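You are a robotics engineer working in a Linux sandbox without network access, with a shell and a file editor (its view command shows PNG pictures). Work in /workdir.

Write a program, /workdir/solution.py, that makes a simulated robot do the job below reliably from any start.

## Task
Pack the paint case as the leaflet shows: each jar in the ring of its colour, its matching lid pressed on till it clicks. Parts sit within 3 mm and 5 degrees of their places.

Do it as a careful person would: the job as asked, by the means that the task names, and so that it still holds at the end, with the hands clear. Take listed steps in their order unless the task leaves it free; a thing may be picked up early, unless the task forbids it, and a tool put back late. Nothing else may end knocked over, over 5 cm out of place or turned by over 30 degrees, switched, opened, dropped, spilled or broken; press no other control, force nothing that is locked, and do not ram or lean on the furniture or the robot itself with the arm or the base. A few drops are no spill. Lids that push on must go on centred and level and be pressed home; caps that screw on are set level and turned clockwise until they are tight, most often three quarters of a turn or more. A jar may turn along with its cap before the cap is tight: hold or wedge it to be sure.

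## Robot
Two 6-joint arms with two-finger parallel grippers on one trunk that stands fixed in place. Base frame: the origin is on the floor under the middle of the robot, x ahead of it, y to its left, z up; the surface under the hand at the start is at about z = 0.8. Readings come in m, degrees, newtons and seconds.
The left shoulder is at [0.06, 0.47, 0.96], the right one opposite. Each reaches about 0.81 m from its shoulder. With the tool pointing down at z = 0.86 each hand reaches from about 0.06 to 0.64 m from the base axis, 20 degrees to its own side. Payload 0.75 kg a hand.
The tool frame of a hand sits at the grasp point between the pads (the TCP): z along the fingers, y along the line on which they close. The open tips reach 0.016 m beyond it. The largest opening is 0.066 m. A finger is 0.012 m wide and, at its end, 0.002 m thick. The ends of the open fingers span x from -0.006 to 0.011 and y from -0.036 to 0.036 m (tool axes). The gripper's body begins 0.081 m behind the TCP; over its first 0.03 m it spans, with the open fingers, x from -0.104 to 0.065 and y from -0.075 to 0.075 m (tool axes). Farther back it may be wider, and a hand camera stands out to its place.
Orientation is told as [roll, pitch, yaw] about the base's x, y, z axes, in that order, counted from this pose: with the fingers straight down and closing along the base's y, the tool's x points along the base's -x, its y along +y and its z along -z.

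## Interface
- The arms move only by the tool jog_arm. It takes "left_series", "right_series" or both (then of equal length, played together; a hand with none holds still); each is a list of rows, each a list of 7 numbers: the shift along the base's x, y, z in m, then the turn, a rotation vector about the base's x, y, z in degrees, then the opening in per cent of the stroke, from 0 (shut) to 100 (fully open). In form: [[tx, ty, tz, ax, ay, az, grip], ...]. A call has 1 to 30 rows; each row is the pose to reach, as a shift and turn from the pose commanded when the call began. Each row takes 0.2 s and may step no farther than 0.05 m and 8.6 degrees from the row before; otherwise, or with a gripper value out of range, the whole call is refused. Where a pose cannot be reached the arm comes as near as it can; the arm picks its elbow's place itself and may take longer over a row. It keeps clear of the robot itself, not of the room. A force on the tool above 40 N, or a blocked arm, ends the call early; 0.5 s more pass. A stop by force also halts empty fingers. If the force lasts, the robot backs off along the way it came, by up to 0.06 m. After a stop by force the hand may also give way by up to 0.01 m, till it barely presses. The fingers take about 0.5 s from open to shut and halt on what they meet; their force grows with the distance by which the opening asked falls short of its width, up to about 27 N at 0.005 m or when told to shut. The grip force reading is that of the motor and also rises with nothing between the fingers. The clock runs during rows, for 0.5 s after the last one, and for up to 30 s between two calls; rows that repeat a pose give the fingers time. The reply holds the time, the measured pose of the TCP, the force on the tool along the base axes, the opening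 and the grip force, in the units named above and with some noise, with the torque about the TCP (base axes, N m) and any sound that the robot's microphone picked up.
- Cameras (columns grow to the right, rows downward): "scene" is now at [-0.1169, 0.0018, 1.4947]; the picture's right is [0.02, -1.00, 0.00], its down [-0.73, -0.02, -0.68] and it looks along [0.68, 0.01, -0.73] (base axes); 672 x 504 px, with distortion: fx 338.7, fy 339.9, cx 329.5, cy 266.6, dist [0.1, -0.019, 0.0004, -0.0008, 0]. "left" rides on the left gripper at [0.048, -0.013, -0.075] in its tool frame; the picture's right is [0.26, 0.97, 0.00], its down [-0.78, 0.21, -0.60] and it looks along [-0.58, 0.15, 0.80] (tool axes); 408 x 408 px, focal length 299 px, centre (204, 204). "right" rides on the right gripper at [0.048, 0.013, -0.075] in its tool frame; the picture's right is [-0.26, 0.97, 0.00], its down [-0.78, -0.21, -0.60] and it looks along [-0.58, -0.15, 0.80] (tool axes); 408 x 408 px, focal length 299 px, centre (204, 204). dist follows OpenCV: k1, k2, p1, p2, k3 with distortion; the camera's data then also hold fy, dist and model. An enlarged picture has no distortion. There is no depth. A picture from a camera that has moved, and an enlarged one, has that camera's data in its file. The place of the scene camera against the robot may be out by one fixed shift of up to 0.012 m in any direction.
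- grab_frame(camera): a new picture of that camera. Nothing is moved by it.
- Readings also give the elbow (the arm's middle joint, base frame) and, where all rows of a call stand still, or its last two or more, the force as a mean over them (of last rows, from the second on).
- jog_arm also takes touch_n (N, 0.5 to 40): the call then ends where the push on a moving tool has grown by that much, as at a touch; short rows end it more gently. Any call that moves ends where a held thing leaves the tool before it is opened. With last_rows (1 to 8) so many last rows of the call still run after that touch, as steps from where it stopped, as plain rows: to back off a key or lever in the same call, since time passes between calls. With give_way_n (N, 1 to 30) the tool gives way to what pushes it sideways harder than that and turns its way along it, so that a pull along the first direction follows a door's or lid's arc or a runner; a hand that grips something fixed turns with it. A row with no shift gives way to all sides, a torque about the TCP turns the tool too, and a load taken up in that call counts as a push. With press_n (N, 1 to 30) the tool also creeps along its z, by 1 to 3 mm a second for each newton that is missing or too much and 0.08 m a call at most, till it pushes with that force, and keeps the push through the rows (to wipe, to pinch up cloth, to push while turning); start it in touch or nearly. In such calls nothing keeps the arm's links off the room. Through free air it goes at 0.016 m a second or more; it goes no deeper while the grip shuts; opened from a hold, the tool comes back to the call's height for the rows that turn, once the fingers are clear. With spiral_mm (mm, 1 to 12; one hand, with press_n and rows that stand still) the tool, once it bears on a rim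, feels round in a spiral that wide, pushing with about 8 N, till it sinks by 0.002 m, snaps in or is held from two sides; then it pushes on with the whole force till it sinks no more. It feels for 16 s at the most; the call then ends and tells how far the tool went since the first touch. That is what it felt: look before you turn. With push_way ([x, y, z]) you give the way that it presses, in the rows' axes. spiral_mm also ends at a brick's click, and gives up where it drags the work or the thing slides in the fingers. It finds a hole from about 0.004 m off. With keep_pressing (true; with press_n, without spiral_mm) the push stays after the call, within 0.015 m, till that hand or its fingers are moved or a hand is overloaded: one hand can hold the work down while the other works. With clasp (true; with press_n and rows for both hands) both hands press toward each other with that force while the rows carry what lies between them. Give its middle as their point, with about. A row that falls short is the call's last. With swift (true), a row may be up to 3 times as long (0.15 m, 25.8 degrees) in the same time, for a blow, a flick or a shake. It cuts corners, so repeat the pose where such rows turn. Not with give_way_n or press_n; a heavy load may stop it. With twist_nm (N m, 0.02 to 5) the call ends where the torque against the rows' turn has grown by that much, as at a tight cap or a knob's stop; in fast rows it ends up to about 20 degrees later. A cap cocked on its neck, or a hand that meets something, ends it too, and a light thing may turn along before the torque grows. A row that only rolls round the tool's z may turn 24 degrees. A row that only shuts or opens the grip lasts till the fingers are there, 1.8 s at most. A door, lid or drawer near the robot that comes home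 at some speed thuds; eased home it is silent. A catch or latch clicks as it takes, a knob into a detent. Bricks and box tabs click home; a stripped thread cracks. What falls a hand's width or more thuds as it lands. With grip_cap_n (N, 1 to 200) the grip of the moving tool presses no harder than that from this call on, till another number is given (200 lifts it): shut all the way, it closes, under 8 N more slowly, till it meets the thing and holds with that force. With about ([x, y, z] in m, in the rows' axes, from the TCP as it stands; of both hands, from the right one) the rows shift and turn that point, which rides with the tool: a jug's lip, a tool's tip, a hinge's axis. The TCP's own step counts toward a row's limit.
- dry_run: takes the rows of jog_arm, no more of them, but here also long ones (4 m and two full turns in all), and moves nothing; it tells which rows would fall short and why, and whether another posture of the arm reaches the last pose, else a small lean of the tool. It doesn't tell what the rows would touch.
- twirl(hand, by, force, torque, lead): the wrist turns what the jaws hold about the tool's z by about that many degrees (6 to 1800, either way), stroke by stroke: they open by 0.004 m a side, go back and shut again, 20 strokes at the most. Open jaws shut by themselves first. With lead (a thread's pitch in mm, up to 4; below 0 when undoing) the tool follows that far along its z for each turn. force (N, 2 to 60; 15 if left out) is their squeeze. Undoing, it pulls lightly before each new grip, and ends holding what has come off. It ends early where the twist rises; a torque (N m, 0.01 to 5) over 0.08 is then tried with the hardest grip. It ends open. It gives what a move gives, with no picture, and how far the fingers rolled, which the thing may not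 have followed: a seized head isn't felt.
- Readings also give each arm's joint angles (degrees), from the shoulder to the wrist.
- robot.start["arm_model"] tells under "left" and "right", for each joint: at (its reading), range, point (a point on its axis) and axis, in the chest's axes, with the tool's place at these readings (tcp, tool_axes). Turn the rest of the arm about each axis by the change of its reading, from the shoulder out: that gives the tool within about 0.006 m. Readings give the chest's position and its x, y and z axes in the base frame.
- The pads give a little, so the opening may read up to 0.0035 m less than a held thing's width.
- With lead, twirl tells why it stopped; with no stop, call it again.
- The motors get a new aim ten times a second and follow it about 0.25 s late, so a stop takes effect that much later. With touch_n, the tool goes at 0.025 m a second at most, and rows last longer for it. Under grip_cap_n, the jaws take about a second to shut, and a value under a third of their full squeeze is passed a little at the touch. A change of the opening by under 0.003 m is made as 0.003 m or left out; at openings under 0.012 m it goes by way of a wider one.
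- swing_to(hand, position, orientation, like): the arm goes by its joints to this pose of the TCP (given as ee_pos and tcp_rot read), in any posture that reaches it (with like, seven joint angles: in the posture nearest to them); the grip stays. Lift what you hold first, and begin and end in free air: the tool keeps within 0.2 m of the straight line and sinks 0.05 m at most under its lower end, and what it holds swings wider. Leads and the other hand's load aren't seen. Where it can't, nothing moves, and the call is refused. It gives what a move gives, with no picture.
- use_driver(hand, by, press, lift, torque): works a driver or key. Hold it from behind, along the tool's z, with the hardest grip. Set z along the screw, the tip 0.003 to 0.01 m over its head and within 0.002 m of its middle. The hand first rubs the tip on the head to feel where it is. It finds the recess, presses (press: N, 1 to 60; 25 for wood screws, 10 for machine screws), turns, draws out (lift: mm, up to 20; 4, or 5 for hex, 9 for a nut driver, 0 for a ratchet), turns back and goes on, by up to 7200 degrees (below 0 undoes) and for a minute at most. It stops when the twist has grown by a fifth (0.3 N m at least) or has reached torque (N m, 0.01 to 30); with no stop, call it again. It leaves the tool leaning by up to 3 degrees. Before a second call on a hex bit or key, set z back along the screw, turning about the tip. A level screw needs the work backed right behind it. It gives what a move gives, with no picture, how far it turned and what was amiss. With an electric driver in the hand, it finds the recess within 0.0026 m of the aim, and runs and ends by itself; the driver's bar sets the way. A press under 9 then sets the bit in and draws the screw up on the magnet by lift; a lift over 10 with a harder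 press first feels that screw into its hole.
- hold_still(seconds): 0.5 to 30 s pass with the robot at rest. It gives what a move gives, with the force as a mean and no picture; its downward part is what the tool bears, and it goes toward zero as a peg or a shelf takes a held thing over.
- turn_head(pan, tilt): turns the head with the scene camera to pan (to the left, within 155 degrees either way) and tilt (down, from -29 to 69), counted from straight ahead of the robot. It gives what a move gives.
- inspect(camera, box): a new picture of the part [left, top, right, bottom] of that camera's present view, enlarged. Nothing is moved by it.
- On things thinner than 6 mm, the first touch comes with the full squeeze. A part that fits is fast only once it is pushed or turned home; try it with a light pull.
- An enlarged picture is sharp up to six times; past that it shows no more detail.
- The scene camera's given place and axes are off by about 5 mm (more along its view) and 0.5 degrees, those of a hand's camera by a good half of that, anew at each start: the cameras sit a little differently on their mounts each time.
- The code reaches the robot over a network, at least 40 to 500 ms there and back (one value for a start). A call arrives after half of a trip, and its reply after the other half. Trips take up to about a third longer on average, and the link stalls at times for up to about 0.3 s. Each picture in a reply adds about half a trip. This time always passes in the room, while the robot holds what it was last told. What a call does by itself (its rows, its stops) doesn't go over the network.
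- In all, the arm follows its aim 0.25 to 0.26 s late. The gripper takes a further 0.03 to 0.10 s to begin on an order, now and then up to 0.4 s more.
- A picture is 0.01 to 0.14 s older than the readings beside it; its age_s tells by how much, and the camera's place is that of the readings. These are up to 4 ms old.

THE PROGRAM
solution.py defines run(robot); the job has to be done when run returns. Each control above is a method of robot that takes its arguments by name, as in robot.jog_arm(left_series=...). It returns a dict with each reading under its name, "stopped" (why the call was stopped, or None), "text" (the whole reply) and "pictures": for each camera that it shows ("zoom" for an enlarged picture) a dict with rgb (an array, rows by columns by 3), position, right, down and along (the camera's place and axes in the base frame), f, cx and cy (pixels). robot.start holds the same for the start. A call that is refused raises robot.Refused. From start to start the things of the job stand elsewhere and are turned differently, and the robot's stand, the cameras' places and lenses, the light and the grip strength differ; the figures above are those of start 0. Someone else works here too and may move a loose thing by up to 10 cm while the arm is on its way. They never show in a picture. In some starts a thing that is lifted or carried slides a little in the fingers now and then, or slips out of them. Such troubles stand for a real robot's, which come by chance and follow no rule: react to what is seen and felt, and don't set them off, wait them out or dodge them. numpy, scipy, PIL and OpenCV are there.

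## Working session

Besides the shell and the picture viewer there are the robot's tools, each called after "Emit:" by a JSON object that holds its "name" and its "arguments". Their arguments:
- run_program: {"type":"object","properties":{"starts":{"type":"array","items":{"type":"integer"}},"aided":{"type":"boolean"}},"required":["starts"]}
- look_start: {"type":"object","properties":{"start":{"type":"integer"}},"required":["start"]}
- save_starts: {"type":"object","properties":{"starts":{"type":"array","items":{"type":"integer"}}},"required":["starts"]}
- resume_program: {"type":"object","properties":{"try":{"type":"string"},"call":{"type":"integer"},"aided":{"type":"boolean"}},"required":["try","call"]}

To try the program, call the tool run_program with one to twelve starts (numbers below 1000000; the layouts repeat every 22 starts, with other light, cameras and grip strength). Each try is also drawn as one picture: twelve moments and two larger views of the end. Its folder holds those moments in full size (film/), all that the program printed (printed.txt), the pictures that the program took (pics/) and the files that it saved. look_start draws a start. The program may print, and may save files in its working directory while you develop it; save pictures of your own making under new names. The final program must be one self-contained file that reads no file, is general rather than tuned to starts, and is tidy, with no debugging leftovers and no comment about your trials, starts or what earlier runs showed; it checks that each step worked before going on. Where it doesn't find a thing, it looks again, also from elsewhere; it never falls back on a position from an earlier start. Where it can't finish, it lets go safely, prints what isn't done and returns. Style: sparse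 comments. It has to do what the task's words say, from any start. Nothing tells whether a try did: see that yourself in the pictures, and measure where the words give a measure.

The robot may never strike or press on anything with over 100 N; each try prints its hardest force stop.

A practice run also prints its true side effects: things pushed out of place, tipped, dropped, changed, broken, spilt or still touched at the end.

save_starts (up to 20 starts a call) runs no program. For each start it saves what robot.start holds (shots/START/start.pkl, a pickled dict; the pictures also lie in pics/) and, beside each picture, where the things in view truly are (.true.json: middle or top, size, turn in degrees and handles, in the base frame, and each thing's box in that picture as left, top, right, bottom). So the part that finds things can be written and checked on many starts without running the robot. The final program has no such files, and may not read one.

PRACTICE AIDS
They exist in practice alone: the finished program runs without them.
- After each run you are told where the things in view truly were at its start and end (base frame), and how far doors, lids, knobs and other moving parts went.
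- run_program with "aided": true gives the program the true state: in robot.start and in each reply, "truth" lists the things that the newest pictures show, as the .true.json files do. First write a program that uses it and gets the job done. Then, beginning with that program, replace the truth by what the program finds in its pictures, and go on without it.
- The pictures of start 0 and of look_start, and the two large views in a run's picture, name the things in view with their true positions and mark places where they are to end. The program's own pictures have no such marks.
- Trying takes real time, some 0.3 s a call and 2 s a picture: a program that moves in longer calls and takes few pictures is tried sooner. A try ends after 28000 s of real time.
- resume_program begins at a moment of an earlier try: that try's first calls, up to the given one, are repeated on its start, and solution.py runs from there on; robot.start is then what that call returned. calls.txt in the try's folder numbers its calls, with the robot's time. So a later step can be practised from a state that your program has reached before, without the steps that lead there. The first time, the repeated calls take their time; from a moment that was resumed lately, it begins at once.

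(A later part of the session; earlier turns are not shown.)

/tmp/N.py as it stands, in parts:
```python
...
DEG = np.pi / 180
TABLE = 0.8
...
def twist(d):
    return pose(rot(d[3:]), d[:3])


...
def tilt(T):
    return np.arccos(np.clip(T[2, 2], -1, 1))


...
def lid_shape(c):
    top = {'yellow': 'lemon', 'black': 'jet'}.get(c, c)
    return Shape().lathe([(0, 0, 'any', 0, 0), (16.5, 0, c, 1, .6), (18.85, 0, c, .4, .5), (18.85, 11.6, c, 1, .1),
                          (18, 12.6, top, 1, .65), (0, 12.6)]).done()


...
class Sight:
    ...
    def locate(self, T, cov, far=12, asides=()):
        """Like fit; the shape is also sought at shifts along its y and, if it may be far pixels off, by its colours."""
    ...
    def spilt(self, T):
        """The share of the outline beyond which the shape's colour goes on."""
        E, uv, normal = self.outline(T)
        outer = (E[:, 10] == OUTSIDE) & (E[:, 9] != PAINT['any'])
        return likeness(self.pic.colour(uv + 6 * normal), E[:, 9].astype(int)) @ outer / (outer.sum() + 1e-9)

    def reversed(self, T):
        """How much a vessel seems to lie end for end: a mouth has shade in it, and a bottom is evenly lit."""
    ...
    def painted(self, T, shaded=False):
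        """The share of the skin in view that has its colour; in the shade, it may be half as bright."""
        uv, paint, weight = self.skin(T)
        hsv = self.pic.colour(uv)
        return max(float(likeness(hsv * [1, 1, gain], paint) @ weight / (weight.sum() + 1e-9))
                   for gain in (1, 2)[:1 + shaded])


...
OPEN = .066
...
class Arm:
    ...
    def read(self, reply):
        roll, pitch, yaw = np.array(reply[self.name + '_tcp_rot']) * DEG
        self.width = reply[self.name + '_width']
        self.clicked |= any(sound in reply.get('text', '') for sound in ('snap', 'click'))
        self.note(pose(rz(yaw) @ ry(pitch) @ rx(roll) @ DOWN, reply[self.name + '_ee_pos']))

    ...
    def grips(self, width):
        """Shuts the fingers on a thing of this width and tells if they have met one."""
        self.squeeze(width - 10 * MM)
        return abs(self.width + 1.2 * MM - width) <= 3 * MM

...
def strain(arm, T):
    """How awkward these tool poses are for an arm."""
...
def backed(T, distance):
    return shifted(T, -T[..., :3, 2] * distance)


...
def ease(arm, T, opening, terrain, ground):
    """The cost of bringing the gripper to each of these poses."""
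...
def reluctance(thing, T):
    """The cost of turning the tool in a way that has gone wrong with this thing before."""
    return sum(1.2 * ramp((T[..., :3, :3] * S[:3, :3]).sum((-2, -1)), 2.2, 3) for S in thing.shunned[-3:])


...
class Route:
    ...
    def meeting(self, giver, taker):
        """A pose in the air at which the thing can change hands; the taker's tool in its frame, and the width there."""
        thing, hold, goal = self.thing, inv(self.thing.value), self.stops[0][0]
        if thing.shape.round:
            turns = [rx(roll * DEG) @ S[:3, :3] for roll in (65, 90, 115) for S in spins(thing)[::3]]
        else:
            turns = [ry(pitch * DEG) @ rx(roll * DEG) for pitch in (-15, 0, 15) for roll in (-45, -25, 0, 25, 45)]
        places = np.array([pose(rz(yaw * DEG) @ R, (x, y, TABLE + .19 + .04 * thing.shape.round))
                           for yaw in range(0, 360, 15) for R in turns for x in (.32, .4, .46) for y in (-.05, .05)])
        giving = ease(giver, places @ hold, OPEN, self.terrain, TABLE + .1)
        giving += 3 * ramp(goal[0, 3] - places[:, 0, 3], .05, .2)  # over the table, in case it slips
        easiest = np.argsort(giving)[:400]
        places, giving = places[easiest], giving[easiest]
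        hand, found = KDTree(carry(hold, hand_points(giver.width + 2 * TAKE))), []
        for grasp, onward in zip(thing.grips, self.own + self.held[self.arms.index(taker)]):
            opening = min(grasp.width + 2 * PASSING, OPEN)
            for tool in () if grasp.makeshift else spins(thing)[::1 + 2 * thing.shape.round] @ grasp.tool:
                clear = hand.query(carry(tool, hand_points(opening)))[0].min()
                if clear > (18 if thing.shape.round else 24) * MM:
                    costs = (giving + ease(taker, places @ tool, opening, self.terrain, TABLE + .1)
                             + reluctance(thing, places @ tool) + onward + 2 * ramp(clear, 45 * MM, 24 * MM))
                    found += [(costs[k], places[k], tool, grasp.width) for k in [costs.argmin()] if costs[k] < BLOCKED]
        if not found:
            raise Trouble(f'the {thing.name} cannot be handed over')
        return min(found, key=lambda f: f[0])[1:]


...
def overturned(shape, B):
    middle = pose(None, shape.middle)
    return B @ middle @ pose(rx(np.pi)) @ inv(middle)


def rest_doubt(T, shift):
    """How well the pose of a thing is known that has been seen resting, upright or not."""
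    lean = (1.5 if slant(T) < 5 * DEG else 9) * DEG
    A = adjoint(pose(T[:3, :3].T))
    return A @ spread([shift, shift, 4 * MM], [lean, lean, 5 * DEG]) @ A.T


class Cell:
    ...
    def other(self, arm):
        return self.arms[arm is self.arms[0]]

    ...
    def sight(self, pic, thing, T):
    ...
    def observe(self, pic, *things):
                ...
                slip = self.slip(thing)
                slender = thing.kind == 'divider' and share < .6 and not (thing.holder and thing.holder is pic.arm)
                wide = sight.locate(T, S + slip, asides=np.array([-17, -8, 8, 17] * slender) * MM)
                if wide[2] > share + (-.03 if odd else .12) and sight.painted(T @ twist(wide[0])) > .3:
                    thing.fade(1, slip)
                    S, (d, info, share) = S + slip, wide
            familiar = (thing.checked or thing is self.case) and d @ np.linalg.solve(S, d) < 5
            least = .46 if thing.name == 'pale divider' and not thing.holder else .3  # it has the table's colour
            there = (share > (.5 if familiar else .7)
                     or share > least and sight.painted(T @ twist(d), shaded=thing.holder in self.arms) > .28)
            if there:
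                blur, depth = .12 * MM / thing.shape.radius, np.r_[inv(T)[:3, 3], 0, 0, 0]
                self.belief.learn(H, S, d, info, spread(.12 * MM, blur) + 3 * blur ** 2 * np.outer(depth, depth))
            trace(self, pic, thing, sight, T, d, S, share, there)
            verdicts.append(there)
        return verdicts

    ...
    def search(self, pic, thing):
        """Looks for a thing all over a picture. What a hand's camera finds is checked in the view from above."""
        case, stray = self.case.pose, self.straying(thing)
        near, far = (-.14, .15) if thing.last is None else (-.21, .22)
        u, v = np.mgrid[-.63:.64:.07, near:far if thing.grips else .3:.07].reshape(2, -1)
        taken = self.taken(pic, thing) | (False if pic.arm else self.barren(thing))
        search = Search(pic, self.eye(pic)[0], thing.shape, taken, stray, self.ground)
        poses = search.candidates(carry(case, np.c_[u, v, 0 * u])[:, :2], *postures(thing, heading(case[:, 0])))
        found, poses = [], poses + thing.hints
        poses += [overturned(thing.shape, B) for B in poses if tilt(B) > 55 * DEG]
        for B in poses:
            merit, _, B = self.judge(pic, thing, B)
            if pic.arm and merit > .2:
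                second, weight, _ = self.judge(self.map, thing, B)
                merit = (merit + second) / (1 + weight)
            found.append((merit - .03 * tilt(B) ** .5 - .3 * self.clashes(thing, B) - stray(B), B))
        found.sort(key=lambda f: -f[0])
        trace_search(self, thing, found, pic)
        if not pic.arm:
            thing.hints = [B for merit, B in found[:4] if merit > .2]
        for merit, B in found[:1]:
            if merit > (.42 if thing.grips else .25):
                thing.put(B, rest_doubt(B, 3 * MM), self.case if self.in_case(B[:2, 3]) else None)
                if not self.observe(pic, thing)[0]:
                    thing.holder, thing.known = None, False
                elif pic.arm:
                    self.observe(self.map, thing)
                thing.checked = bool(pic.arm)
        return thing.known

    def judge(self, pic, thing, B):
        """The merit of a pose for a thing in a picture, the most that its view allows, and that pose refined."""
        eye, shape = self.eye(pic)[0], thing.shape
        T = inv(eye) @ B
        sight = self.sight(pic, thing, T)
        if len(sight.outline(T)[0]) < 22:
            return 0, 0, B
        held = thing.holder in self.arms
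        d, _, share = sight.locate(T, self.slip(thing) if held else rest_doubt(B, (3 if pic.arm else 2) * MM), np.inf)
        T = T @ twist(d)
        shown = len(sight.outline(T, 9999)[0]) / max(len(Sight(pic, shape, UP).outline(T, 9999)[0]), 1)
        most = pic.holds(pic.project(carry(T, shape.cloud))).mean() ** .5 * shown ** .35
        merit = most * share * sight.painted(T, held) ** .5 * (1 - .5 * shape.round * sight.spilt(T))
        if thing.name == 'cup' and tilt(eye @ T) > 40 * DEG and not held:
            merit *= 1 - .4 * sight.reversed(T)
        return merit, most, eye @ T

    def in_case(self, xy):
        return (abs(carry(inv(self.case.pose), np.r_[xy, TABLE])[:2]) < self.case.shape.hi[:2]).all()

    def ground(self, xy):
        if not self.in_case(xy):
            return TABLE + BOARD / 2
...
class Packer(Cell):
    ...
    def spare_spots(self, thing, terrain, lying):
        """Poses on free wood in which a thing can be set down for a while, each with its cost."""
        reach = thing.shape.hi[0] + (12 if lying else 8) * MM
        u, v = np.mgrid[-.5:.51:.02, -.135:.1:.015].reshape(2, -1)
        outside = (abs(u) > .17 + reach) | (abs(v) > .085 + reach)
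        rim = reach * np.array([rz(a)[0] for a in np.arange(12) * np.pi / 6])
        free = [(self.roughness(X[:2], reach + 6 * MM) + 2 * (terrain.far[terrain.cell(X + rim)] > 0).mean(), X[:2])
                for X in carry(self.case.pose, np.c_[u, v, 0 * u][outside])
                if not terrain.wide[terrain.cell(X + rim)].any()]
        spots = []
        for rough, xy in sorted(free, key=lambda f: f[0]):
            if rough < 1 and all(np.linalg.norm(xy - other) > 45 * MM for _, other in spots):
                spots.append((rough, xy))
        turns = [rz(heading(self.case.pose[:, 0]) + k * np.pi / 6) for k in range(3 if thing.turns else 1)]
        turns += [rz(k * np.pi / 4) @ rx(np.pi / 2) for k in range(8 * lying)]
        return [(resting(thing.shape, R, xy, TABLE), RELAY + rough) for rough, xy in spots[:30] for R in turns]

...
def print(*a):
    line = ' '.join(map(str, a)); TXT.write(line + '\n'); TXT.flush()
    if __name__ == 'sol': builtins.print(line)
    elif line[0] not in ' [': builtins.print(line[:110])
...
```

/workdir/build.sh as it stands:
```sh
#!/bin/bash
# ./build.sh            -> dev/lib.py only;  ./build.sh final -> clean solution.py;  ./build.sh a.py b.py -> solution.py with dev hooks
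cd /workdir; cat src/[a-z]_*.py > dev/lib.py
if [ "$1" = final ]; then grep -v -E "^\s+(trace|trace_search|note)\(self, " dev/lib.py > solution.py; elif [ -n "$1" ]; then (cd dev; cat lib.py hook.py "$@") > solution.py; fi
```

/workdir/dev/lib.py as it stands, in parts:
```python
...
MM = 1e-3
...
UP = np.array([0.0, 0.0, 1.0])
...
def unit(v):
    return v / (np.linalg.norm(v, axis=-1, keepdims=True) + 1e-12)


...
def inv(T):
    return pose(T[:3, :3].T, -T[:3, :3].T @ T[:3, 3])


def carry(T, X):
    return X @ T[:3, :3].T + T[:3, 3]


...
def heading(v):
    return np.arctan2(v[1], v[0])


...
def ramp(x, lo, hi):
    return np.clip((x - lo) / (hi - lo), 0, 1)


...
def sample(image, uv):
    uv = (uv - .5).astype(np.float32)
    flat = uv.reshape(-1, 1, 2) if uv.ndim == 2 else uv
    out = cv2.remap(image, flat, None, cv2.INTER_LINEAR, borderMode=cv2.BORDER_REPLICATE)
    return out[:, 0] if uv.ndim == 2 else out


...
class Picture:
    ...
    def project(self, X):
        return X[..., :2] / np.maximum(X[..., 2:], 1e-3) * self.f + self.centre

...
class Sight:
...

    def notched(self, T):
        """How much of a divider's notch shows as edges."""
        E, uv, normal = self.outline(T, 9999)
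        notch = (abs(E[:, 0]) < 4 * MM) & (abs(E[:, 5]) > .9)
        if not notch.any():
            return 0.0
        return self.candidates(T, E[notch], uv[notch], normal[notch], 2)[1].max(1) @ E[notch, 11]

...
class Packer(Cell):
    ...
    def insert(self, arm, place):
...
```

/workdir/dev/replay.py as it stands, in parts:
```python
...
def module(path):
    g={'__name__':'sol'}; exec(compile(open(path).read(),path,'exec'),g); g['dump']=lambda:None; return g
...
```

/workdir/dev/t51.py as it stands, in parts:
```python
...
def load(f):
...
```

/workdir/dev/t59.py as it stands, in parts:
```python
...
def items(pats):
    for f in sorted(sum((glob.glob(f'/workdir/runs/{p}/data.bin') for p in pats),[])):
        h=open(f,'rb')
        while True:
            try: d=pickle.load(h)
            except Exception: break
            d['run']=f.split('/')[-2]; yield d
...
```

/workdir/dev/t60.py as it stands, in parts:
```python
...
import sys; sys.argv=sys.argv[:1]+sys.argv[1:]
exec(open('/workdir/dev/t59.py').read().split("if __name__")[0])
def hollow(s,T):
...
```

```bash
cd /workdir && cat > /tmp/e1.py <<'EOF'
import sys; sys.path.insert(0,'/workdir/dev'); from ed import sub,cut
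sub('d','''    def notched(self, T):''','''    def inside_out(self, T):
        """How much a lid seems to lie the other way up: its inner wall shows as a crescent darker than its floor."""
        eye, top = inv(T)[:3, 3], self.shape.hi[2]
        closed, a = eye[2] > top / 2, heading(-eye) + np.linspace(-.9, .9, 15)

        def arc(radius, depth):
            return np.c_[radius * np.cos(a), radius * np.sin(a), 0 * a + depth] * MM * [1, 1, 1 - 2 * closed] + UP * top * closed

        *wall, floor = (sample(self.pic.rgb, self.pic.project(carry(T, arc(*at)))).mean(1) + .02
                        for at in ((16.5, 3), (16.5, 5), (16.5, 7), (14, 10)))
        seen, facing = self.seen(T, arc(16.5, 0)) & self.seen(T, arc(8, 0)), abs(unit(eye)[2])
        hollow = ramp(np.median((np.min(wall, 0) / floor)[seen]), .85, .7) if seen.sum() > 7 else float(not closed)
        return ramp(facing, .3, .45) * (hollow if closed else (1 - hollow) * ramp(facing, .97, .9))

    def notched(self, T):''')
EOF
python3 /tmp/e1.py; cat dev/t45.py; cat dev/replay.py; ls runs/*/log.pkl | tail -40 | tr '\n' ' '
```

```text
import sys; from at import at
import os; os.system('rm -f /tmp/rp/ov_*')
try: g,P=at(sys.argv[1],int(sys.argv[2]),src='/tmp/N.py',quiet=False,save=1)
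except SystemExit: pass
import sys,pickle,os
class Replay:
    class Refused(Exception): pass
    def __init__(s,run): s.L=pickle.load(open(f'/workdir/runs/{run}/log.pkl','rb')); s.start=s.L[0][2]; s.i=0
    def __getattr__(s,name):
        def f(**k):
            s.i+=1
            if s.i>=len(s.L) or s.L[s.i][0]!=name: print('DIVERGED at',s.i,name); raise SystemExit
            return s.L[s.i][2]
        return f
def module(path):
    g={'__name__':'sol'}; exec(compile(open(path).read(),path,'exec'),g); g['dump']=lambda:None; return g
if __name__=='__main__':
    os.makedirs('/tmp/rp',exist_ok=True); os.chdir('/tmp/rp'); os.system('rm -f ov_*')
    g=module(sys.argv[2] if len(sys.argv)>2 else f'/workdir/runs/{sys.argv[1]}/solution.py'); g['run'](Replay(sys.argv[1]))
runs/038_start2002/log.pkl runs/038_start2003/log.pkl runs/038_start2004/log.pkl runs/038_start2005/log.pkl runs/038_start2006/log.pkl runs/038_start2007/log.pkl runs/038_start2008/log.pkl runs/038_start2009/log.pkl runs/039_start2002/log.pkl runs/039_start2003/log.pkl runs/039_start2004/log.pkl runs/039_start2005/log.pkl runs/039_start2006/log.pkl runs/039_start2007/log.pkl runs/039_start2008/log.pkl runs/039_start2009/log.pkl runs/040_start2005/log.pkl runs/040_start2013/log.pkl runs/040_start2014/log.pkl runs/040_start2015/log.pkl runs/040_start2016/log.pkl runs/040_start2017/log.pkl runs/040_start2018/log.pkl runs/040_start2019/log.pkl runs/040_start2020/log.pkl runs/040_start2021/log.pkl runs/042_start2029/log.pkl runs/042_start2030/log.pkl runs/042_start2031/log.pkl runs/043_start2024/log.pkl runs/043_start2025/log.pkl runs/043_start2027/log.pkl runs/043_start2029/log.pkl runs/043_start2030/log.pkl runs/043_start2031/log.pkl runs/044_start2024/log.pkl runs/044_start2027/log.pkl runs/044_start2029/log.pkl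 runs/044_start2030/log.pkl runs/044_start2031/log.pkl 
```

```bash
cd /workdir && grep -n "" runs/044_start2030/log.txt | sed -n 1,60p | cut -c1-220; sed -n 160,172p runs/044_start2030/calls.txt | cut -c1-200
```

```text
1:  search l red jar [(0.68, 17, (470, 510)), (0.67, 18, (471, 508)), (0.66, 19, (470, 507))]
2:  search l green jar [(0.66, 16, (491, 430)), (0.66, 16, (491, 429)), (0.66, 16, (491, 429))]
3:  search l blue lid [(0.68, 20, (449, 197)), (0.68, 20, (449, 197)), (0.68, 19, (448, 197))]
4:  search l white lid [(0.7, 31, (274, 449)), (0.7, 27, (275, 447)), (0.66, 28, (271, 453))]
5:[51] fetch yellow lid left cost 20.1 lean 0 pinch [0.  0.  6.5] tilt 4 stops 10 t=189 clock=118
6:  search l yellow lid [(0.86, 6, (305, 319)), (0.86, 6, (304, 319)), (0.86, 5, (305, 319))]
7:[62] fetch yellow lid left cost 20.1 lean 8 pinch [0.  0.  6.5] tilt 7 stops 10 t=202 clock=128
8:the yellow lid has to be taken in another way
9:[74] fetch yellow lid left cost 20.3 lean 0 pinch [0.  0.  6.5] tilt 0 stops 10 t=215 clock=140
10:  [83] grasp yellow lid [ 0.08 -0.14 -1.2   0.03  0.04 -0.13] lean 0 z 0.8084
11:  [86] deliver yellow lid cost 1013.6 stop 3 w 36.1 [0.   0.   1.   0.27 0.17 0.8 ]
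12:  [86] meeting yellow lid left at [0.46 0.05 1.03] up [0.   0.91 0.42] long [ 0.87  0.21 -0.45] giver z [ 0.02 -0.91 -0.42] taker z [-0.14  0.97  0.19] pinch [-0.   0.   3.6]
13:  [99] deliver yellow lid cost 0.2 stop 0 w 36.1 
14:   [103] scene yellow lid share 0.03 paint 0.00 d [ 3.12 -1.39 -1.17] [0.1  0.24 0.01] mah 1.5 LOST [36.08 36.13 36.14  0.31  0.32  0.34  0.77  0.78  0.79]
15:  [108] sunk yellow lid [ 0.88 -0.13  5.61 -0.2   0.06  0.  ] true@108 [-0.94 10.9   7.64] tilt 180
16:FLIPPED yellow lid 180 180 111
17:[133] fetch green lid left cost 20.5 lean 0 pinch [0.  0.  6.5] tilt 0 stops 11 t=317 clock=238
18:  search l green lid [(0.62, 4, (381, 307)), (0.62, 1, (381, 307)), (0.62, 1, (380, 307))]
19:[144] fetch green lid left cost 20.4 lean 0 pinch [0.  0.  6.5] tilt 2 stops 11 t=330 clock=248
20:   [150] left white jar share 0.37 paint 0.13 d [ 0.16 -0.17  0.06] [-0.13 -0.13 -0.08] mah 1.0 LOST [34.9  36.57 38.35  0.34  0.4   0.46  0.35  0.41  0.45]
21:  [153] grasp green lid [-0.26  0.87  0.42 -0.04 -0.03 -0.14] lean 0 z 0.8077
22:  [156] deliver green lid cost 1013.5 stop 3 w 37.1 [0.   0.   1.   0.27 0.17 0.8 ]
23:  [156] meeting green lid left at [0.46 0.05 1.03] up [0.   0.91 0.42] long [ 0.87  0.21 -0.45] giver z [ 0.01 -0.9  -0.43] taker z [-0.14  0.97  0.19] pinch [-0.   0.   3.6]
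24:   [159] right green lid share 0.50 paint 0.27 d [-0.49 -0.71 -0.33] [ 0.1   0.16 -0.06] mah 0.4 LOST [ 90.88  94.7  104.2    0.53   0.57   0.61   0.17   0.18   0.19]
25:the right camera does not show the green lid
26:  [162] deliver green lid cost 1014.0 stop 19 w 37.1 [0.   0.   1.   0.27 0.07 0.8 ]
27:  [162] meeting green lid left at [ 0.32 -0.05  1.03] up [-0.88  0.23  0.42] long [-0.43 -0.78 -0.45] giver z [ 0.87 -0.25 -0.43] taker z [-0.9   0.38  0.19] pinch [0.  0.  3.6]
28:   [167] right green lid share 0.49 paint 0.08 d [ 1.52  1.5  -1.28] [ 0.11  0.52 -0.11] mah 1.1 LOST [ 92.72  98.51 173.54   0.12   0.44   0.5    0.22   0.24   0.6 ]
29:the right arm was stopped: stopped in row 6 (right hand): the force on the tool passed its limit at 40 N (the readings are from after the stop); the commanded pose is now the measured one
30:  [169] deliver green lid cost 1014.0 stop 19 w 37.1 [0.   0.   1.   0.27 0.07 0.8 ]
31:  [169] meeting green lid left at [0.46 0.05 1.03] up [-0.23  0.88  0.42] long [0.89 0.02 0.45] giver z [ 0.25 -0.87 -0.42] taker z [-0.12  0.97  0.19] pinch [-0.   0.   3.6]
32:   [175] right green lid share 0.49 paint 0.27 d [ 0.31 -0.3   0.37] [-0.01 -0.2  -0.06] mah 0.9 LOST [ 90.57  96.21 121.31   0.39   0.52   0.58   0.18   0.22   0.27]
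33:the right camera does not show the green lid
34:  [179] deliver green lid cost 1014.0 stop 19 w 37.1 [0.   0.   1.   0.27 0.07 0.8 ]
35:  [187] sunk green lid [-739.65  120.89   -5.94    0.21   -0.29    0.  ] 
36:the green lid has to be taken in another way
37:[200] fetch green lid left cost 20.5 lean 0 pinch [0.  0.  6.5] tilt 0 stops 11 t=459 clock=364
38:  [209] grasp green lid [-0.03  0.68 -0.01 -0.06  0.1   0.12] lean 0 z 0.8078
39:  [212] deliver green lid cost 1013.5 stop 3 w 36.5 [0.   0.   1.   0.27 0.17 0.8 ]
40:  [212] meeting green lid left at [0.32 0.05 1.03] up [0.78 0.45 0.42] long [-0.07 -0.62  0.78] giver z [-0.78 -0.46 -0.42] taker z [0.92 0.26 0.28] pinch [-0.   0.   3.6]
41:  [226] swing green lid 0.48/0.97 0.12/0.96 0.18/0.96 0.27/0.97 0.34/0.98 0.47/0.98 0.48/0.97 0.48/0.97 0.31/0.98 0.12/0.96 0.11/0.97 0.13/0.97
42:  [226] deliver green lid cost 0.1 stop 0 w 36.5 
43:   [230] scene green lid share 0.13 paint 0.00 d [ 0.96 -3.01  1.32] [ 0.37  0.11 -0.03] mah 2.0 LOST [29.18 29.25 29.94  0.46  0.47  0.47  0.31  0.31  0.32]
44:  [238] sunk green lid [ 1.42 -0.66 -3.61 -0.17  0.11  0.  ] 
45:FLIPPED green lid None 180 241
46:[279] fetch cup right cost 20.0 lean 0 pinch [ 0.  0. 48.] tilt 0 stops 6 t=590 clock=513
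47:  search r cup [(0.61, 1, (307, -433)), (0.61, 1, (306, -433)), (0.61, 1, (305, -433))]
48:[290] fetch cup right cost 20.0 lean 0 pinch [ 0.  0. 48.] tilt 1 stops 6 t=603 clock=523
49:  [299] grasp cup [-0.93 -0.54 -0.16 -0.32 -0.3  -0.11] lean 0 z 0.8105
50:  [302] deliver cup cost 1013.0 stop 5 w 43.9 [ 0.   -0.    1.    0.27  0.05  0.8 ]
51:  [302] meeting cup right at [ 0.46 -0.05  1.03] up [ 0.   -0.91  0.42] long [0.   0.42 0.91] giver z [ 0.02  0.9  -0.43] taker z [-0.   -0.97 -0.26] pinch [ 0. -0. 13.]
52:  [315] swing cup 0.28/0.99 0.14/0.95 0.16/0.94 0.18/0.96 0.16/0.96 0.19/0.97 0.28/0.99 0.24/0.97 0.18/0.98 0.15/0.96 0.17/0.99 0.22/0.94
53:  [315] deliver cup cost 0.8 stop 0 w 42.0 
54:  [323] sunk cup [-0.03 -1.36  6.05  0.04 -0.11  0.  ] true@323 [ 0.98 -2.09  8.64] tilt 179
55:FLIPPED cup 180 180 326
56:The case is packed.
57:END calls 340 t=693 clock=616 274448
160 279.5 s jog_arm
161 282.1 s jog_arm
162 288.6 s jog_arm
163 297.0 s jog_arm
164 299.6 s jog_arm
165 306.2 s jog_arm
166 308.0 s jog_arm
167 308.1 s grab_frame
168 310.2 s jog_arm
169 311.9 s jog_arm
170 320.4 s jog_arm
171 322.5 s jog_arm
172 326.1 s jog_arm
```

```bash
cd /workdir && cat > /tmp/a.py <<'EOF'
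import sys,os,pickle,numpy as np
sys.path.insert(0,'/workdir/dev')
from replay import module
os.chdir('/tmp/rp'); g=module('/tmp/N.py'); globals().update({k:v for k,v in g.items() if k[0]!='_' and k not in('print','run')})
L=pickle.load(open('/workdir/runs/044_start2030/log.pkl','rb'))
for i in range(161,171):
    n,k,r=L[i]
    if n!='jog_arm': print(i,n); continue
    print(i,n,list(k),len(list(k.values())[0]),r['stopped'] and 'STOP')
    for a in('left','right'): print('   ',a,np.round(r[a+'_ee_pos'],3),np.round(r[a+'_tcp_rot']),np.round(r[a+'_joint angles']),np.round(r[a+'_elbow'],2),r[a+'_wrist_force'],r[a+'_width'])
print(np.round(np.array(list(L[168][1].values())[0]),3)); print(np.round(np.array(list(L[169][1].values())[0]),3))
EOF
python3 /tmp/a.py; ls runs/044_start2030/film runs/044_start2030/pics | head -40
```

```text
161 jog_arm ['right_series'] 10 None
    left [0.45 0.07 1.02] [-58.  21.  14.] [31. 21.  0. 87. 66. 53. 23.] [0.2  0.39 1.22] [-6.1, 3.4, 0.5] 0.0371
    right [ 0.48 -0.07  0.98] [110. -54. -10.] [ 25.  45.   0.  84. 111.  83. -98.] [ 0.29 -0.36  1.13] [14.9, 7.7, -8.0] 0.066
162 jog_arm ['right_series'] 29 None
    left [0.45 0.06 1.02] [-58.  21.  14.] [31. 22.  0. 87. 66. 53. 23.] [0.2  0.38 1.22] [-4.5, 2.2, 0.5] 0.0371
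    right [ 0.3  -0.5   1.14] [ 1. -3. -1.] [ -7. -22.   0.  98.   2. 102.  -6.] [ 0.   -0.46  1.26] [8.7, -0.2, 5.3] 0.066
163 jog_arm ['left_series'] 30 None
    left [0.33 0.   0.97] [  38.    7. -107.] [ 72.  25.   0.  80. -39.  62. -22.] [0.12 0.3  1.21] [-3.9, 13.6, -2.5] 0.0371
    right [ 0.3  -0.5   1.14] [ 1. -2. -1.] [ -7. -22.   0.  98.   2. 102.  -6.] [ 0.   -0.46  1.26] [5.6, -0.3, 2.5] 0.066
164 jog_arm ['left_series'] 10 None
    left [ 0.28 -0.06  1.04] [  58.   34. -126.] [ 84.  26.   0.  79. -68.  63. -34.] [0.08 0.29 1.2 ] [-0.7, 14.3, -3.2] 0.0371
    right [ 0.3  -0.5   1.14] [ 1. -2. -1.] [ -7. -22.   0.  98.   2. 102.  -6.] [ 0.   -0.46  1.26] [4.6, -0.1, 2.0] 0.066
165 jog_arm ['right_series'] 30 None
    left [ 0.28 -0.06  1.04] [  59.   34. -126.] [ 84.  26.   0.  78. -68.  63. -34.] [0.08 0.29 1.2 ] [-0.6, 9.2, -0.3] 0.0371
    right [ 0.39 -0.1   1.04] [-111.  -85.  -99.] [  28.   53.    0.   48.   85.  122. -108.] [ 0.3  -0.34  1.09] [-16.0, -8.1, 3.0] 0.0601
166 jog_arm ['right_series'] 5 None
    left [ 0.28 -0.06  1.04] [  59.   34. -126.] [ 84.  26.   0.  78. -68.  63. -34.] [0.08 0.29 1.2 ] [1.1, 8.4, -0.3] 0.0371
    right [ 0.37 -0.07  1.01] [-123.  -62.  -84.] [  34.   65.    0.   41.   98.  125. -123.] [ 0.31 -0.31  1.03] [-18.8, -12.0, 2.2] 0.0601
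167 grab_frame
168 jog_arm ['right_series'] 2 None
    left [ 0.28 -0.06  1.04] [  59.   34. -126.] [ 84.  26.   0.  78. -68.  63. -34.] [0.08 0.29 1.2 ] [-0.7, 7.8, 0.5] 0.0371
    right [ 0.37 -0.07  1.01] [-123.  -62.  -84.] [  34.   65.    0.   41.   98.  125. -123.] [ 0.31 -0.31  1.03] [12.0, 8.2, -2.4] 0.066
169 jog_arm ['right_series'] 10 STOP
    left [ 0.28 -0.06  1.04] [  59.   34. -126.] [ 84.  26.   0.  78. -68.  63. -34.] [0.08 0.29 1.2 ] [0.0, -3.9, 1.6] 0.0371
    right [ 0.39 -0.08  1.02] [-120.  -61.  -86.] [  32.   69.    0.   30.  101.  125. -116.] [ 0.32 -0.31  1.01] [5.0, 3.4, -0.1] 0.066
170 jog_arm ['left_series'] 30 None
    left [0.38 0.04 1.  ] [-33. -36. -36.] [ 44.  15.   0.  94.  46.  41. -31.] [0.16 0.38 1.23] [10.8, -11.3, -0.5] 0.0371
    right [ 0.39 -0.08  1.02] [-120.  -61.  -86.] [  32.   69.    0.   30.  101.  126. -116.] [ 0.32 -0.31  1.01] [0.8, 0.4, 0.1] 0.066
[[  0.   0.   0.   0.   0.   0. 100.]
 [  0.   0.   0.   0.   0.   0. 100.]]
[[  0.01  -0.    -0.    -0.06   0.08  -0.1  100.  ]
 [  0.01  -0.01  -0.    -0.03   0.13  -0.09 100.  ]
 [  0.02  -0.01  -0.     0.01   0.19  -0.08 100.  ]
 [  0.02  -0.01  -0.01   0.05   0.27  -0.05 100.  ]
 [  0.03  -0.01  -0.01   0.03   0.39  -0.29 100.  ]
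 [  0.03  -0.02  -0.01  -0.07   0.16  -0.01 100.  ]
 [  0.03  -0.02  -0.01  -0.06   0.15  -0.01 100.  ]
 [  0.03  -0.02  -0.01  -0.06   0.15  -0.01 100.  ]
 [  0.04  -0.03  -0.01  -0.05   0.15  -0.01 100.  ]
 [  0.04  -0.03  -0.01  -0.04   0.15  -0.02 100.  ]]
runs/044_start2030/film:
00_0s.png
01_54s.png
02_82s.png
03_100s.png
04_134s.png
05_169s.png
06_213s.png
07_272s.png
08_341s.png
09_402s.png
10_499s.png
11_616s.png

runs/044_start2030/pics:
000_left.json
000_left.png
000_right.json
000_right.png
000_scene.json
000_scene.png
005_scene.json
005_scene.png
006_zoom.json
006_zoom.png
007_zoom.json
007_zoom.png
008_zoom.json
008_zoom.png
009_zoom.json
009_zoom.png
010_zoom.json
010_zoom.png
011_zoom.json
011_zoom.png
012_zoom.json
012_zoom.png
013_zoom.json
013_zoom.png
016_left.json
```

```bash
cd /workdir && cat > /tmp/e2.py <<'EOF'
import sys; sys.path.insert(0,'/workdir/dev'); from ed import sub,cut
sub('d','''        eye, top = inv(T)[:3, 3], self.shape.hi[2]
        closed, a = eye[2] > top / 2, heading(-eye) + np.linspace(-.9, .9, 15)

        def arc(radius, depth):
            return np.c_[radius * np.cos(a), radius * np.sin(a), 0 * a + depth] * MM * [1, 1, 1 - 2 * closed] + UP * top * closed
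''','''        eye = inv(T)[:3, 3]
        closed, a = eye[2] > self.shape.middle[2], heading(-eye) + np.linspace(-.9, .9, 15)

        def arc(radius, depth):
            height = self.shape.hi[2] - depth * MM if closed else depth * MM
            return np.c_[np.cos(a), np.sin(a), 0 * a] * radius * MM + UP * height
''')
sub('h','''        giving = ease(giver, places @ hold, OPEN, self.terrain, TABLE + .1)
''','''
        def effort(arm, T, opening):
            return ease(arm, T, opening, self.terrain, TABLE + .1) + strain(arm, backed(T, 70 * MM)) / 4

        giving = effort(giver, places @ hold, OPEN)
''')
sub('h','''                    costs = (giving + ease(taker, places @ tool, opening, self.terrain, TABLE + .1)
                             + reluctance(thing, places @ tool) + onward + 2 * ramp(clear, 45 * MM, 24 * MM))''',
'''                    costs = (giving + effort(taker, places @ tool, opening) + reluctance(thing, places @ tool)
                             + onward + 2 * ramp(clear, 45 * MM, 24 * MM))''')
sub('i','''            there = (share > (.5 if familiar else .7)
                     or share > least and sight.painted(T @ twist(d), shaded=thing.holder in self.arms) > .28)
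''','''            offered = pic.arm and thing.holder is self.other(pic.arm)
            there = (share > (.5 - .15 * bool(offered) if familiar else .7)
                     or share > least and sight.painted(T @ twist(d), shaded=thing.holder in self.arms) > .28)
            there = there and self.contrary(sight, thing, T @ twist(d)) < .7
''')
sub('i','''        if thing.name == 'cup' and tilt(eye @ T) > 40 * DEG and not held:
            merit *= 1 - .4 * sight.reversed(T)
        return merit, most, eye @ T
''','''        if thing.name == 'cup' and tilt(eye @ T) > 40 * DEG and not held:
            merit *= 1 - .4 * sight.reversed(T)
        return merit * (1 - .4 * self.contrary(sight, thing, T)), most, eye @ T

    def contrary(self, sight, thing, T):
        """How much a lid that has left a hand seems to lie the other way up."""
        loose = thing.kind == 'lid' and thing.home is not None and thing.holder not in self.arms and not thing.fast
        return sight.inside_out(T) if loose else 0.0
''')
sub('i','''        poses += [overturned(thing.shape, B) for B in poses if tilt(B) > 55 * DEG]''',
'''        may_topple = thing.home is not None and thing.shape.round and thing.grips[-1].makeshift
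        poses += [overturned(thing.shape, B) for B in poses if may_topple or tilt(B) > 55 * DEG]''')
sub('j','''        reach = thing.shape.hi[0] + (12 if lying else 8) * MM
''','''        lying = lying and thing.kind != 'lid'
        reach = thing.shape.hi[0] + (12 if lying else 8) * MM
''')
EOF
python3 /tmp/e2.py; ./build.sh opt.py; cp solution.py /tmp/N.py; cat dev/t57.py; cat dev/t51.py; cat dev/at.py; cat dev/flat3.py
```

```text
import sys,os,time,numpy as np
sys.path.insert(0,'/workdir/dev')
from t51 import *
g['print']=lambda *a:None; got=[]; g['trace_search']=lambda c,t,found,pic:got.append(found); hints=[]
for f in sys.argv[1:]:
    P,pic,thing,t=load(f); thing.hints=hints if pic.arm else []
    t0=time.time(); P.search(pic,thing); found=got[-1]; hints=thing.hints+([thing.pose] if thing.known else [])
    def show(B): return f"d{np.linalg.norm((carry(B,thing.shape.middle)-t['centre'])*1e3):.0f} y{wrap(4*(heading(B[:,0])-t['yaw']*DEG))/4/DEG:.0f} t{tilt(B)/DEG:.0f}"
    other=[(m,B) for m,B in found if abs(tilt(B)-tilt(found[0][1]))>.6]
    print(f.split('/')[-1][:-4],'h' if pic.arm else 's','T',t['tilt'],f'{time.time()-t0:.0f}s',*[f'{m:.2f} {show(B)};' for m,B in found[:1]+other[:1]],flush=True)
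import sys,os,pickle,numpy as np,time,cv2
sys.path.insert(0,'/workdir/dev')
from replay import module
from t48 import overlay
os.chdir('/tmp/rp'); g=module(os.environ.get('SRC','/tmp/N.py')); globals().update({k:g[k] for k in 'pose rz rx DEG tilt carry inv heading wrap'.split()})
np.set_printoptions(precision=0,suppress=True)
def load(f):
    S=pickle.load(open(f,'rb'))
    class R: start=S['start']; Refused=KeyError; n=100; truth={}
    P=g['Packer'](R); P.belief.P=S['P'].copy()
    for p,v in zip(P.belief.parts,S['values']): p.value=v
    for a,(q,w) in zip(P.arms,S['arms']): a.q,a.width=q,w
    by={a.name:a for a in P.arms}; by.update(P.things); by[None]=None
    for n,(known,h,checked,last,home,fast) in S['things'].items():
        t=P.things[n]; t.known,t.holder,t.checked,t.last,t.home,t.fast=known,by[h],checked,last,home,fast
    for k,v in S['gains'].items(): P.gains[by[k]]=v
    P.overview=S['overview']; P.outset=P.picture(S['first']).thumbnail(); P.map=P.picture(S['map'])
    thing=P.things[S['name']]; thing.known,thing.holder,thing.hints,thing.refuted=False,None,S.get('hints',[]),S.get('refuted',[])
    return P,(P.picture(S['pic'],by[S['arm']]) if S['pic'] else P.map),thing,S['truth']
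if __name__=='__main__':
    ims=[]; g['print']=lambda *a:None; ts=g['trace_search']; got=[]
    g['trace_search']=lambda c,t,found,pic:got.append(found); hints=[]
    for f in sys.argv[2:]:
        P,pic,thing,t=load(f)
        if pic.arm and hints: thing.hints=hints
        t0=time.time(); P.search(pic,thing); found=got[-1]
        if not pic.arm: hints=thing.hints
        def show(B): return f"{(carry(B,thing.shape.middle)-t['centre'])*1e3} y{wrap(2*(heading(B[:,0])-t['yaw']*DEG))/2/DEG:.0f} t{tilt(B)/DEG:.0f}"
        print(f.split('/')[-2][4:]+f.split('/')[-1],thing.name[:4],'h' if pic.arm else 's','tilt',t['tilt'],f'{time.time()-t0:.0f}s','->',show(thing.pose) if thing.known else None,'|',*[f'{m:.2f} {show(B)};' for m,B in found[:3]],flush=True)
        if found: ims+=overlay(g,P,pic,thing,[thing.pose if thing.known else found[0][1]],(400,320))
    while len(ims)%5: ims.append(ims[0]*0)
    cv2.imwrite(sys.argv[1],np.vstack([np.hstack(ims[i:i+5]) for i in range(0,len(ims),5)]))
"""replay a run with its own program up to call N and give the packer:  g,P=at(run,N)"""
import sys,os,pickle
from replay import Replay,module
class Stop(BaseException): pass
def at(run,n,src=None,quiet=True,save=0):
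    os.makedirs('/tmp/rp',exist_ok=True); os.chdir('/tmp/rp')
    g=module(src or f'/workdir/runs/{run}/solution.py'); g['SAVE'][0]=save
    if quiet: g['print']=lambda *a:None
    R=Replay(run); box={}
    class Cut(Replay):
        def __init__(s): s.__dict__.update(R.__dict__)
        def __getattr__(s,name):
            f=Replay.__getattr__(s,name)
            def h(**k):
                if s.i>=n: raise Stop
                return f(**k)
            return h
    init=g['Packer'].__init__
    def new(s,robot): box['P']=s; init(s,robot)
    g['Packer'].__init__=new
    try: g['run'](Cut())
    except Stop: pass
    return g,box['P']
VERB[0]=1; SAVE[0]=0
del STEPS[2:]
class Enough(BaseException): pass
_deliver = Packer.deliver; DROPPED = {}
def snapshot(P, pic, thing, tag):
    who = lambda h: None if h is None else h.name
    pickle.dump(dict(P=P.belief.P, values=[p.value for p in P.belief.parts], arms=[(a.q, a.width) for a in P.arms],
        things={n: (t.known, who(t.holder), t.checked, t.last, t.home, t.fast) for n, t in P.things.items()}, gains={who(k): v for k, v in P.gains.items()},
        map=P.map.shots, first=FIRST[0], pic=pic.shots if pic.arm else None, arm=who(pic.arm), name=thing.name, hints=thing.hints, refuted=thing.refuted, truth=P.robot.truth[thing.name], start=P.robot.start, overview=P.overview), open(f'snap_{tag}.bin', 'wb'))
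FIRST = []
_ts = Packer.take_stock
def take_stock(self, anew=True):
    FIRST.append(FIRST[0] if FIRST else self.map.shots); _ts(self, anew)
Packer.take_stock = take_stock
RNG = []
def deliver(self, arm):
    thing = arm.load
    if not RNG: RNG.append(np.random.default_rng(SEED + int(abs(self.robot.start['left_ee_pos'][0]) * 1e4) + int(self.robot.truth['case']['centre'][0] * 1e3))); RNG.append('dark divider' if RNG[0].random() < DARK else 'pale divider')
    rng, victim = RNG
    if thing.name == victim and not DROPPED:
        DROPPED[0] = self.robot.n
        way = (self.goal(thing) - thing.pose)[:3, 3] * [1, 1, 0]
        T = shifted(arm.pose, way * rng.uniform(0, .3) + [rng.uniform(-.012, .012), 0, rng.uniform(0.0, .05)])
        T[:3, :3] = rot(rng.normal(0, 4, 3) * DEG) @ rot(thing.pose[:3, 0] * rng.choice([-1, 1]) * rng.uniform(6, 14) * DEG) @ T[:3, :3]
        self.travel(arm, T); arm.squeeze(.03); self.robot.hold_still(seconds=1)
        arm.load = None; self.lose(thing)
        raise Lost('dropped')
    _deliver(self, arm)
Packer.deliver = deliver
_search = Packer.search
def search(self, pic, thing):
    if DROPPED and thing.name == RNG[1]:
        t = self.robot.truth[thing.name]; print(' TRUE', thing.name, t['centre'], t['yaw'], t['tilt'], t['foot_top_z'], t['call'])
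        snapshot(self, pic, thing, self.robot.n)
    r = _search(self, pic, thing)
    if DROPPED and r: print(' GOT', carry(thing.pose, thing.shape.middle) * 1e3, round(heading(thing.pose[:, 0]) / DEG), round(tilt(thing.pose) / DEG))
    return r
Packer.search = search
_adv = Packer.advance
def advance(self, thing):
    if self.robot.n > (DROPPED[0] + 120 if DROPPED else 130) or DROPPED and thing.name != RNG[1]: raise Enough
    _adv(self, thing)
Packer.advance = advance
SEED, DARK = 0, .35
_work = Packer.work
def work(self):
    try: _work(self)
    except Enough: print('ENOUGH')
Packer.work = work
```

```bash
cd /workdir && cat > dev/t61.py <<'EOF'
"merit of right and wrong hypothesis on flip data"
import sys
exec(open('/workdir/dev/t59.py').read().split("if __name__")[0])
import collections
out=collections.defaultdict(list)
for d in items(['043_*','044_*']):
    if sys.argv[1] not in d['name']: continue
    s=sight(d); r=[]
    for T in (d['T'],overturned(s.shape,d['T'])):
        B=d['eye']@T
        dd,_,sh=s.locate(T,rest_doubt(B,2*MM),np.inf); T=T@twist(dd)
        m=sh*s.painted(T)**.5*(1-.5*s.spilt(T))
        c=s.inside_out(T) if 'lid' in d['name'] else s.reversed(T)*(tilt(B)>.7) if d['name']=='cup' else 0
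        r.append((m*(1-.4*c)-.03*tilt(B)**.5,c))
    out[d['tag']].append((r[0][0]-r[1][0],r[0][0],r[0][1],r[1][1],d['name'],d['run'][2:]))
for k in sorted(out):
    v=sorted(out[k]); print(k,len(v),'least right merit %.2f'%min(x[1] for x in v),'worst contrary of right %.2f'%max(x[2] for x in v))
    for x in v[:3]: print('     lead %.2f merit %.2f c %.2f %.2f %s %s'%x)
EOF
python3 dev/t61.py lid; echo ======; sed "s/(0, 0, 'any', 0, 0), (16.5, 0, c, 1, .6)/(0, 0, top, .5, 0), (16.5, 0, c, 1, .6)/" /tmp/N.py > /tmp/N2.py; SRC=/tmp/N2.py python3 dev/t61.py lid
```

```text
down far 32 least right merit 0.61 worst contrary of right 0.00
     lead 0.13 merit 0.63 c 0.00 1.00 green lid 4_start2030
     lead 0.15 merit 0.65 c 0.00 1.00 black lid 4_start2024
     lead 0.17 merit 0.67 c 0.00 1.00 blue lid 4_start2031
down map 16 least right merit 0.56 worst contrary of right 0.00
     lead 0.07 merit 0.56 c 0.00 1.00 yellow lid 4_start2024
     lead 0.20 merit 0.71 c 0.00 1.00 yellow lid 4_start2029
     lead 0.25 merit 0.78 c 0.00 1.00 yellow lid 4_start2031
down near 48 least right merit 0.33 worst contrary of right 0.05
     lead -0.10 merit 0.43 c 0.00 0.00 yellow lid 4_start2029
     lead 0.04 merit 0.41 c 0.00 1.00 yellow lid 4_start2031
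     lead 0.04 merit 0.39 c 0.00 1.00 black lid 4_start2024
up far 20 least right merit 0.63 worst contrary of right 0.00
     lead 0.39 merit 0.63 c 0.00 1.00 green lid 3_start2031
     lead 0.39 merit 0.64 c 0.00 1.00 green lid 3_start2031
     lead 0.43 merit 0.69 c 0.00 1.00 white lid 3_start2027
up map 10 least right merit 0.63 worst contrary of right 0.00
     lead 0.38 merit 0.63 c 0.00 1.00 green lid 3_start2031
     lead 0.41 merit 0.68 c 0.00 1.00 white lid 4_start2027
     lead 0.42 merit 0.77 c 0.00 1.00 black lid 3_start2030
up near 30 least right merit 0.59 worst contrary of right 0.00
     lead 0.07 merit 0.70 c 0.00 0.00 green lid 3_start2031
     lead 0.08 merit 0.69 c 0.00 0.00 white lid 4_start2027
     lead 0.11 merit 0.75 c 0.00 0.00 white lid 3_start2027
======
down far 32 least right merit 0.58 worst contrary of right 0.00
     lead 0.15 merit 0.65 c 0.00 1.00 green lid 4_start2030
     lead 0.15 merit 0.68 c 0.00 1.00 yellow lid 4_start2030
     lead 0.16 merit 0.66 c 0.00 1.00 black lid 4_start2024
down map 16 least right merit 0.64 worst contrary of right 0.00
     lead 0.16 merit 0.64 c 0.00 1.00 yellow lid 4_start2024
     lead 0.23 merit 0.74 c 0.00 1.00 yellow lid 4_start2029
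     lead 0.25 merit 0.78 c 0.00 1.00 yellow lid 4_start2031
down near 48 least right merit 0.23 worst contrary of right 0.05
     lead 0.05 merit 0.47 c 0.00 0.22 yellow lid 4_start2024
     lead 0.06 merit 0.23 c 0.00 1.00 green lid 4_start2030
     lead 0.07 merit 0.60 c 0.00 0.00 yellow lid 4_start2029
up far 20 least right merit 0.63 worst contrary of right 0.00
     lead 0.37 merit 0.64 c 0.00 1.00 green lid 3_start2031
     lead 0.37 merit 0.63 c 0.00 1.00 green lid 3_start2031
     lead 0.41 merit 0.66 c 0.00 1.00 white lid 3_start2025
up map 10 least right merit 0.63 worst contrary of right 0.00
     lead 0.35 merit 0.63 c 0.00 1.00 green lid 3_start2031
     lead 0.40 merit 0.68 c 0.00 1.00 white lid 4_start2027
     lead 0.42 merit 0.77 c 0.00 1.00 black lid 3_start2030
up near 30 least right merit 0.59 worst contrary of right 0.00
     lead 0.07 merit 0.70 c 0.00 0.00 green lid 3_start2031
     lead 0.08 merit 0.69 c 0.00 0.00 white lid 4_start2027
     lead 0.11 merit 0.75 c 0.00 0.00 white lid 3_start2027
```

```bash
cd /workdir && python3 dev/t61.py jar; python3 dev/t61.py cup
```

```text
down far 6 least right merit 0.69 worst contrary of right 0.00
     lead 0.37 merit 0.69 c 0.00 0.00 red jar 4_start2024
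     lead 0.40 merit 0.74 c 0.00 0.00 blue jar 4_start2027
     lead 0.45 merit 0.74 c 0.00 0.00 green jar 4_start2029
down map 3 least right merit 0.65 worst contrary of right 0.00
     lead 0.36 merit 0.65 c 0.00 0.00 blue jar 4_start2027
     lead 0.45 merit 0.70 c 0.00 0.00 green jar 4_start2029
     lead 0.53 merit 0.87 c 0.00 0.00 red jar 4_start2024
down near 9 least right merit 0.40 worst contrary of right 0.00
     lead 0.20 merit 0.40 c 0.00 0.00 green jar 4_start2029
     lead 0.32 merit 0.49 c 0.00 0.00 blue jar 4_start2027
     lead 0.33 merit 0.45 c 0.00 0.00 green jar 4_start2029
up far 6 least right merit 0.64 worst contrary of right 0.00
     lead 0.35 merit 0.65 c 0.00 0.00 blue jar 4_start2027
     lead 0.39 merit 0.73 c 0.00 0.00 blue jar 4_start2027
     lead 0.40 merit 0.64 c 0.00 0.00 green jar 4_start2029
up map 3 least right merit 0.67 worst contrary of right 0.00
     lead 0.43 merit 0.71 c 0.00 0.00 blue jar 4_start2027
     lead 0.47 merit 0.67 c 0.00 0.00 green jar 4_start2029
     lead 0.49 merit 0.72 c 0.00 0.00 red jar 4_start2024
up near 9 least right merit 0.47 worst contrary of right 0.00
     lead 0.27 merit 0.47 c 0.00 0.00 blue jar 4_start2027
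     lead 0.28 merit 0.71 c 0.00 0.00 green jar 4_start2029
     lead 0.28 merit 0.81 c 0.00 0.00 green jar 4_start2029
down far 8 least right merit 0.36 worst contrary of right 0.00
     lead -0.11 merit 0.36 c 0.00 0.00 cup 4_start2024
     lead 0.10 merit 0.53 c 0.00 0.00 cup 4_start2024
     lead 0.10 merit 0.51 c 0.00 0.00 cup 4_start2030
down map 4 least right merit 0.51 worst contrary of right 0.00
     lead 0.17 merit 0.51 c 0.00 0.00 cup 4_start2024
     lead 0.20 merit 0.58 c 0.00 0.00 cup 4_start2029
     lead 0.24 merit 0.56 c 0.00 0.00 cup 4_start2030
down near 12 least right merit 0.29 worst contrary of right 1.00
     lead -0.14 merit 0.49 c 0.00 0.00 cup 4_start2024
     lead -0.14 merit 0.29 c 0.67 0.00 cup 4_start2024
     lead -0.13 merit 0.55 c 0.00 0.00 cup 4_start2030
up far 8 least right merit 0.55 worst contrary of right 0.00
     lead 0.21 merit 0.59 c 0.00 0.24 cup 4_start2030
     lead 0.22 merit 0.56 c 0.00 0.00 cup 4_start2024
     lead 0.24 merit 0.59 c 0.00 0.24 cup 4_start2031
up map 4 least right merit 0.55 worst contrary of right 0.00
     lead 0.23 merit 0.62 c 0.00 0.00 cup 4_start2029
     lead 0.23 merit 0.68 c 0.00 0.00 cup 4_start2031
     lead 0.25 merit 0.72 c 0.00 0.00 cup 4_start2030
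up near 12 least right merit 0.45 worst contrary of right 0.00
     lead 0.22 merit 0.45 c 0.00 0.79 cup 4_start2030
     lead 0.33 merit 0.45 c 0.00 0.92 cup 4_start2030
     lead 0.37 merit 0.51 c 0.00 0.85 cup 4_start2031
```

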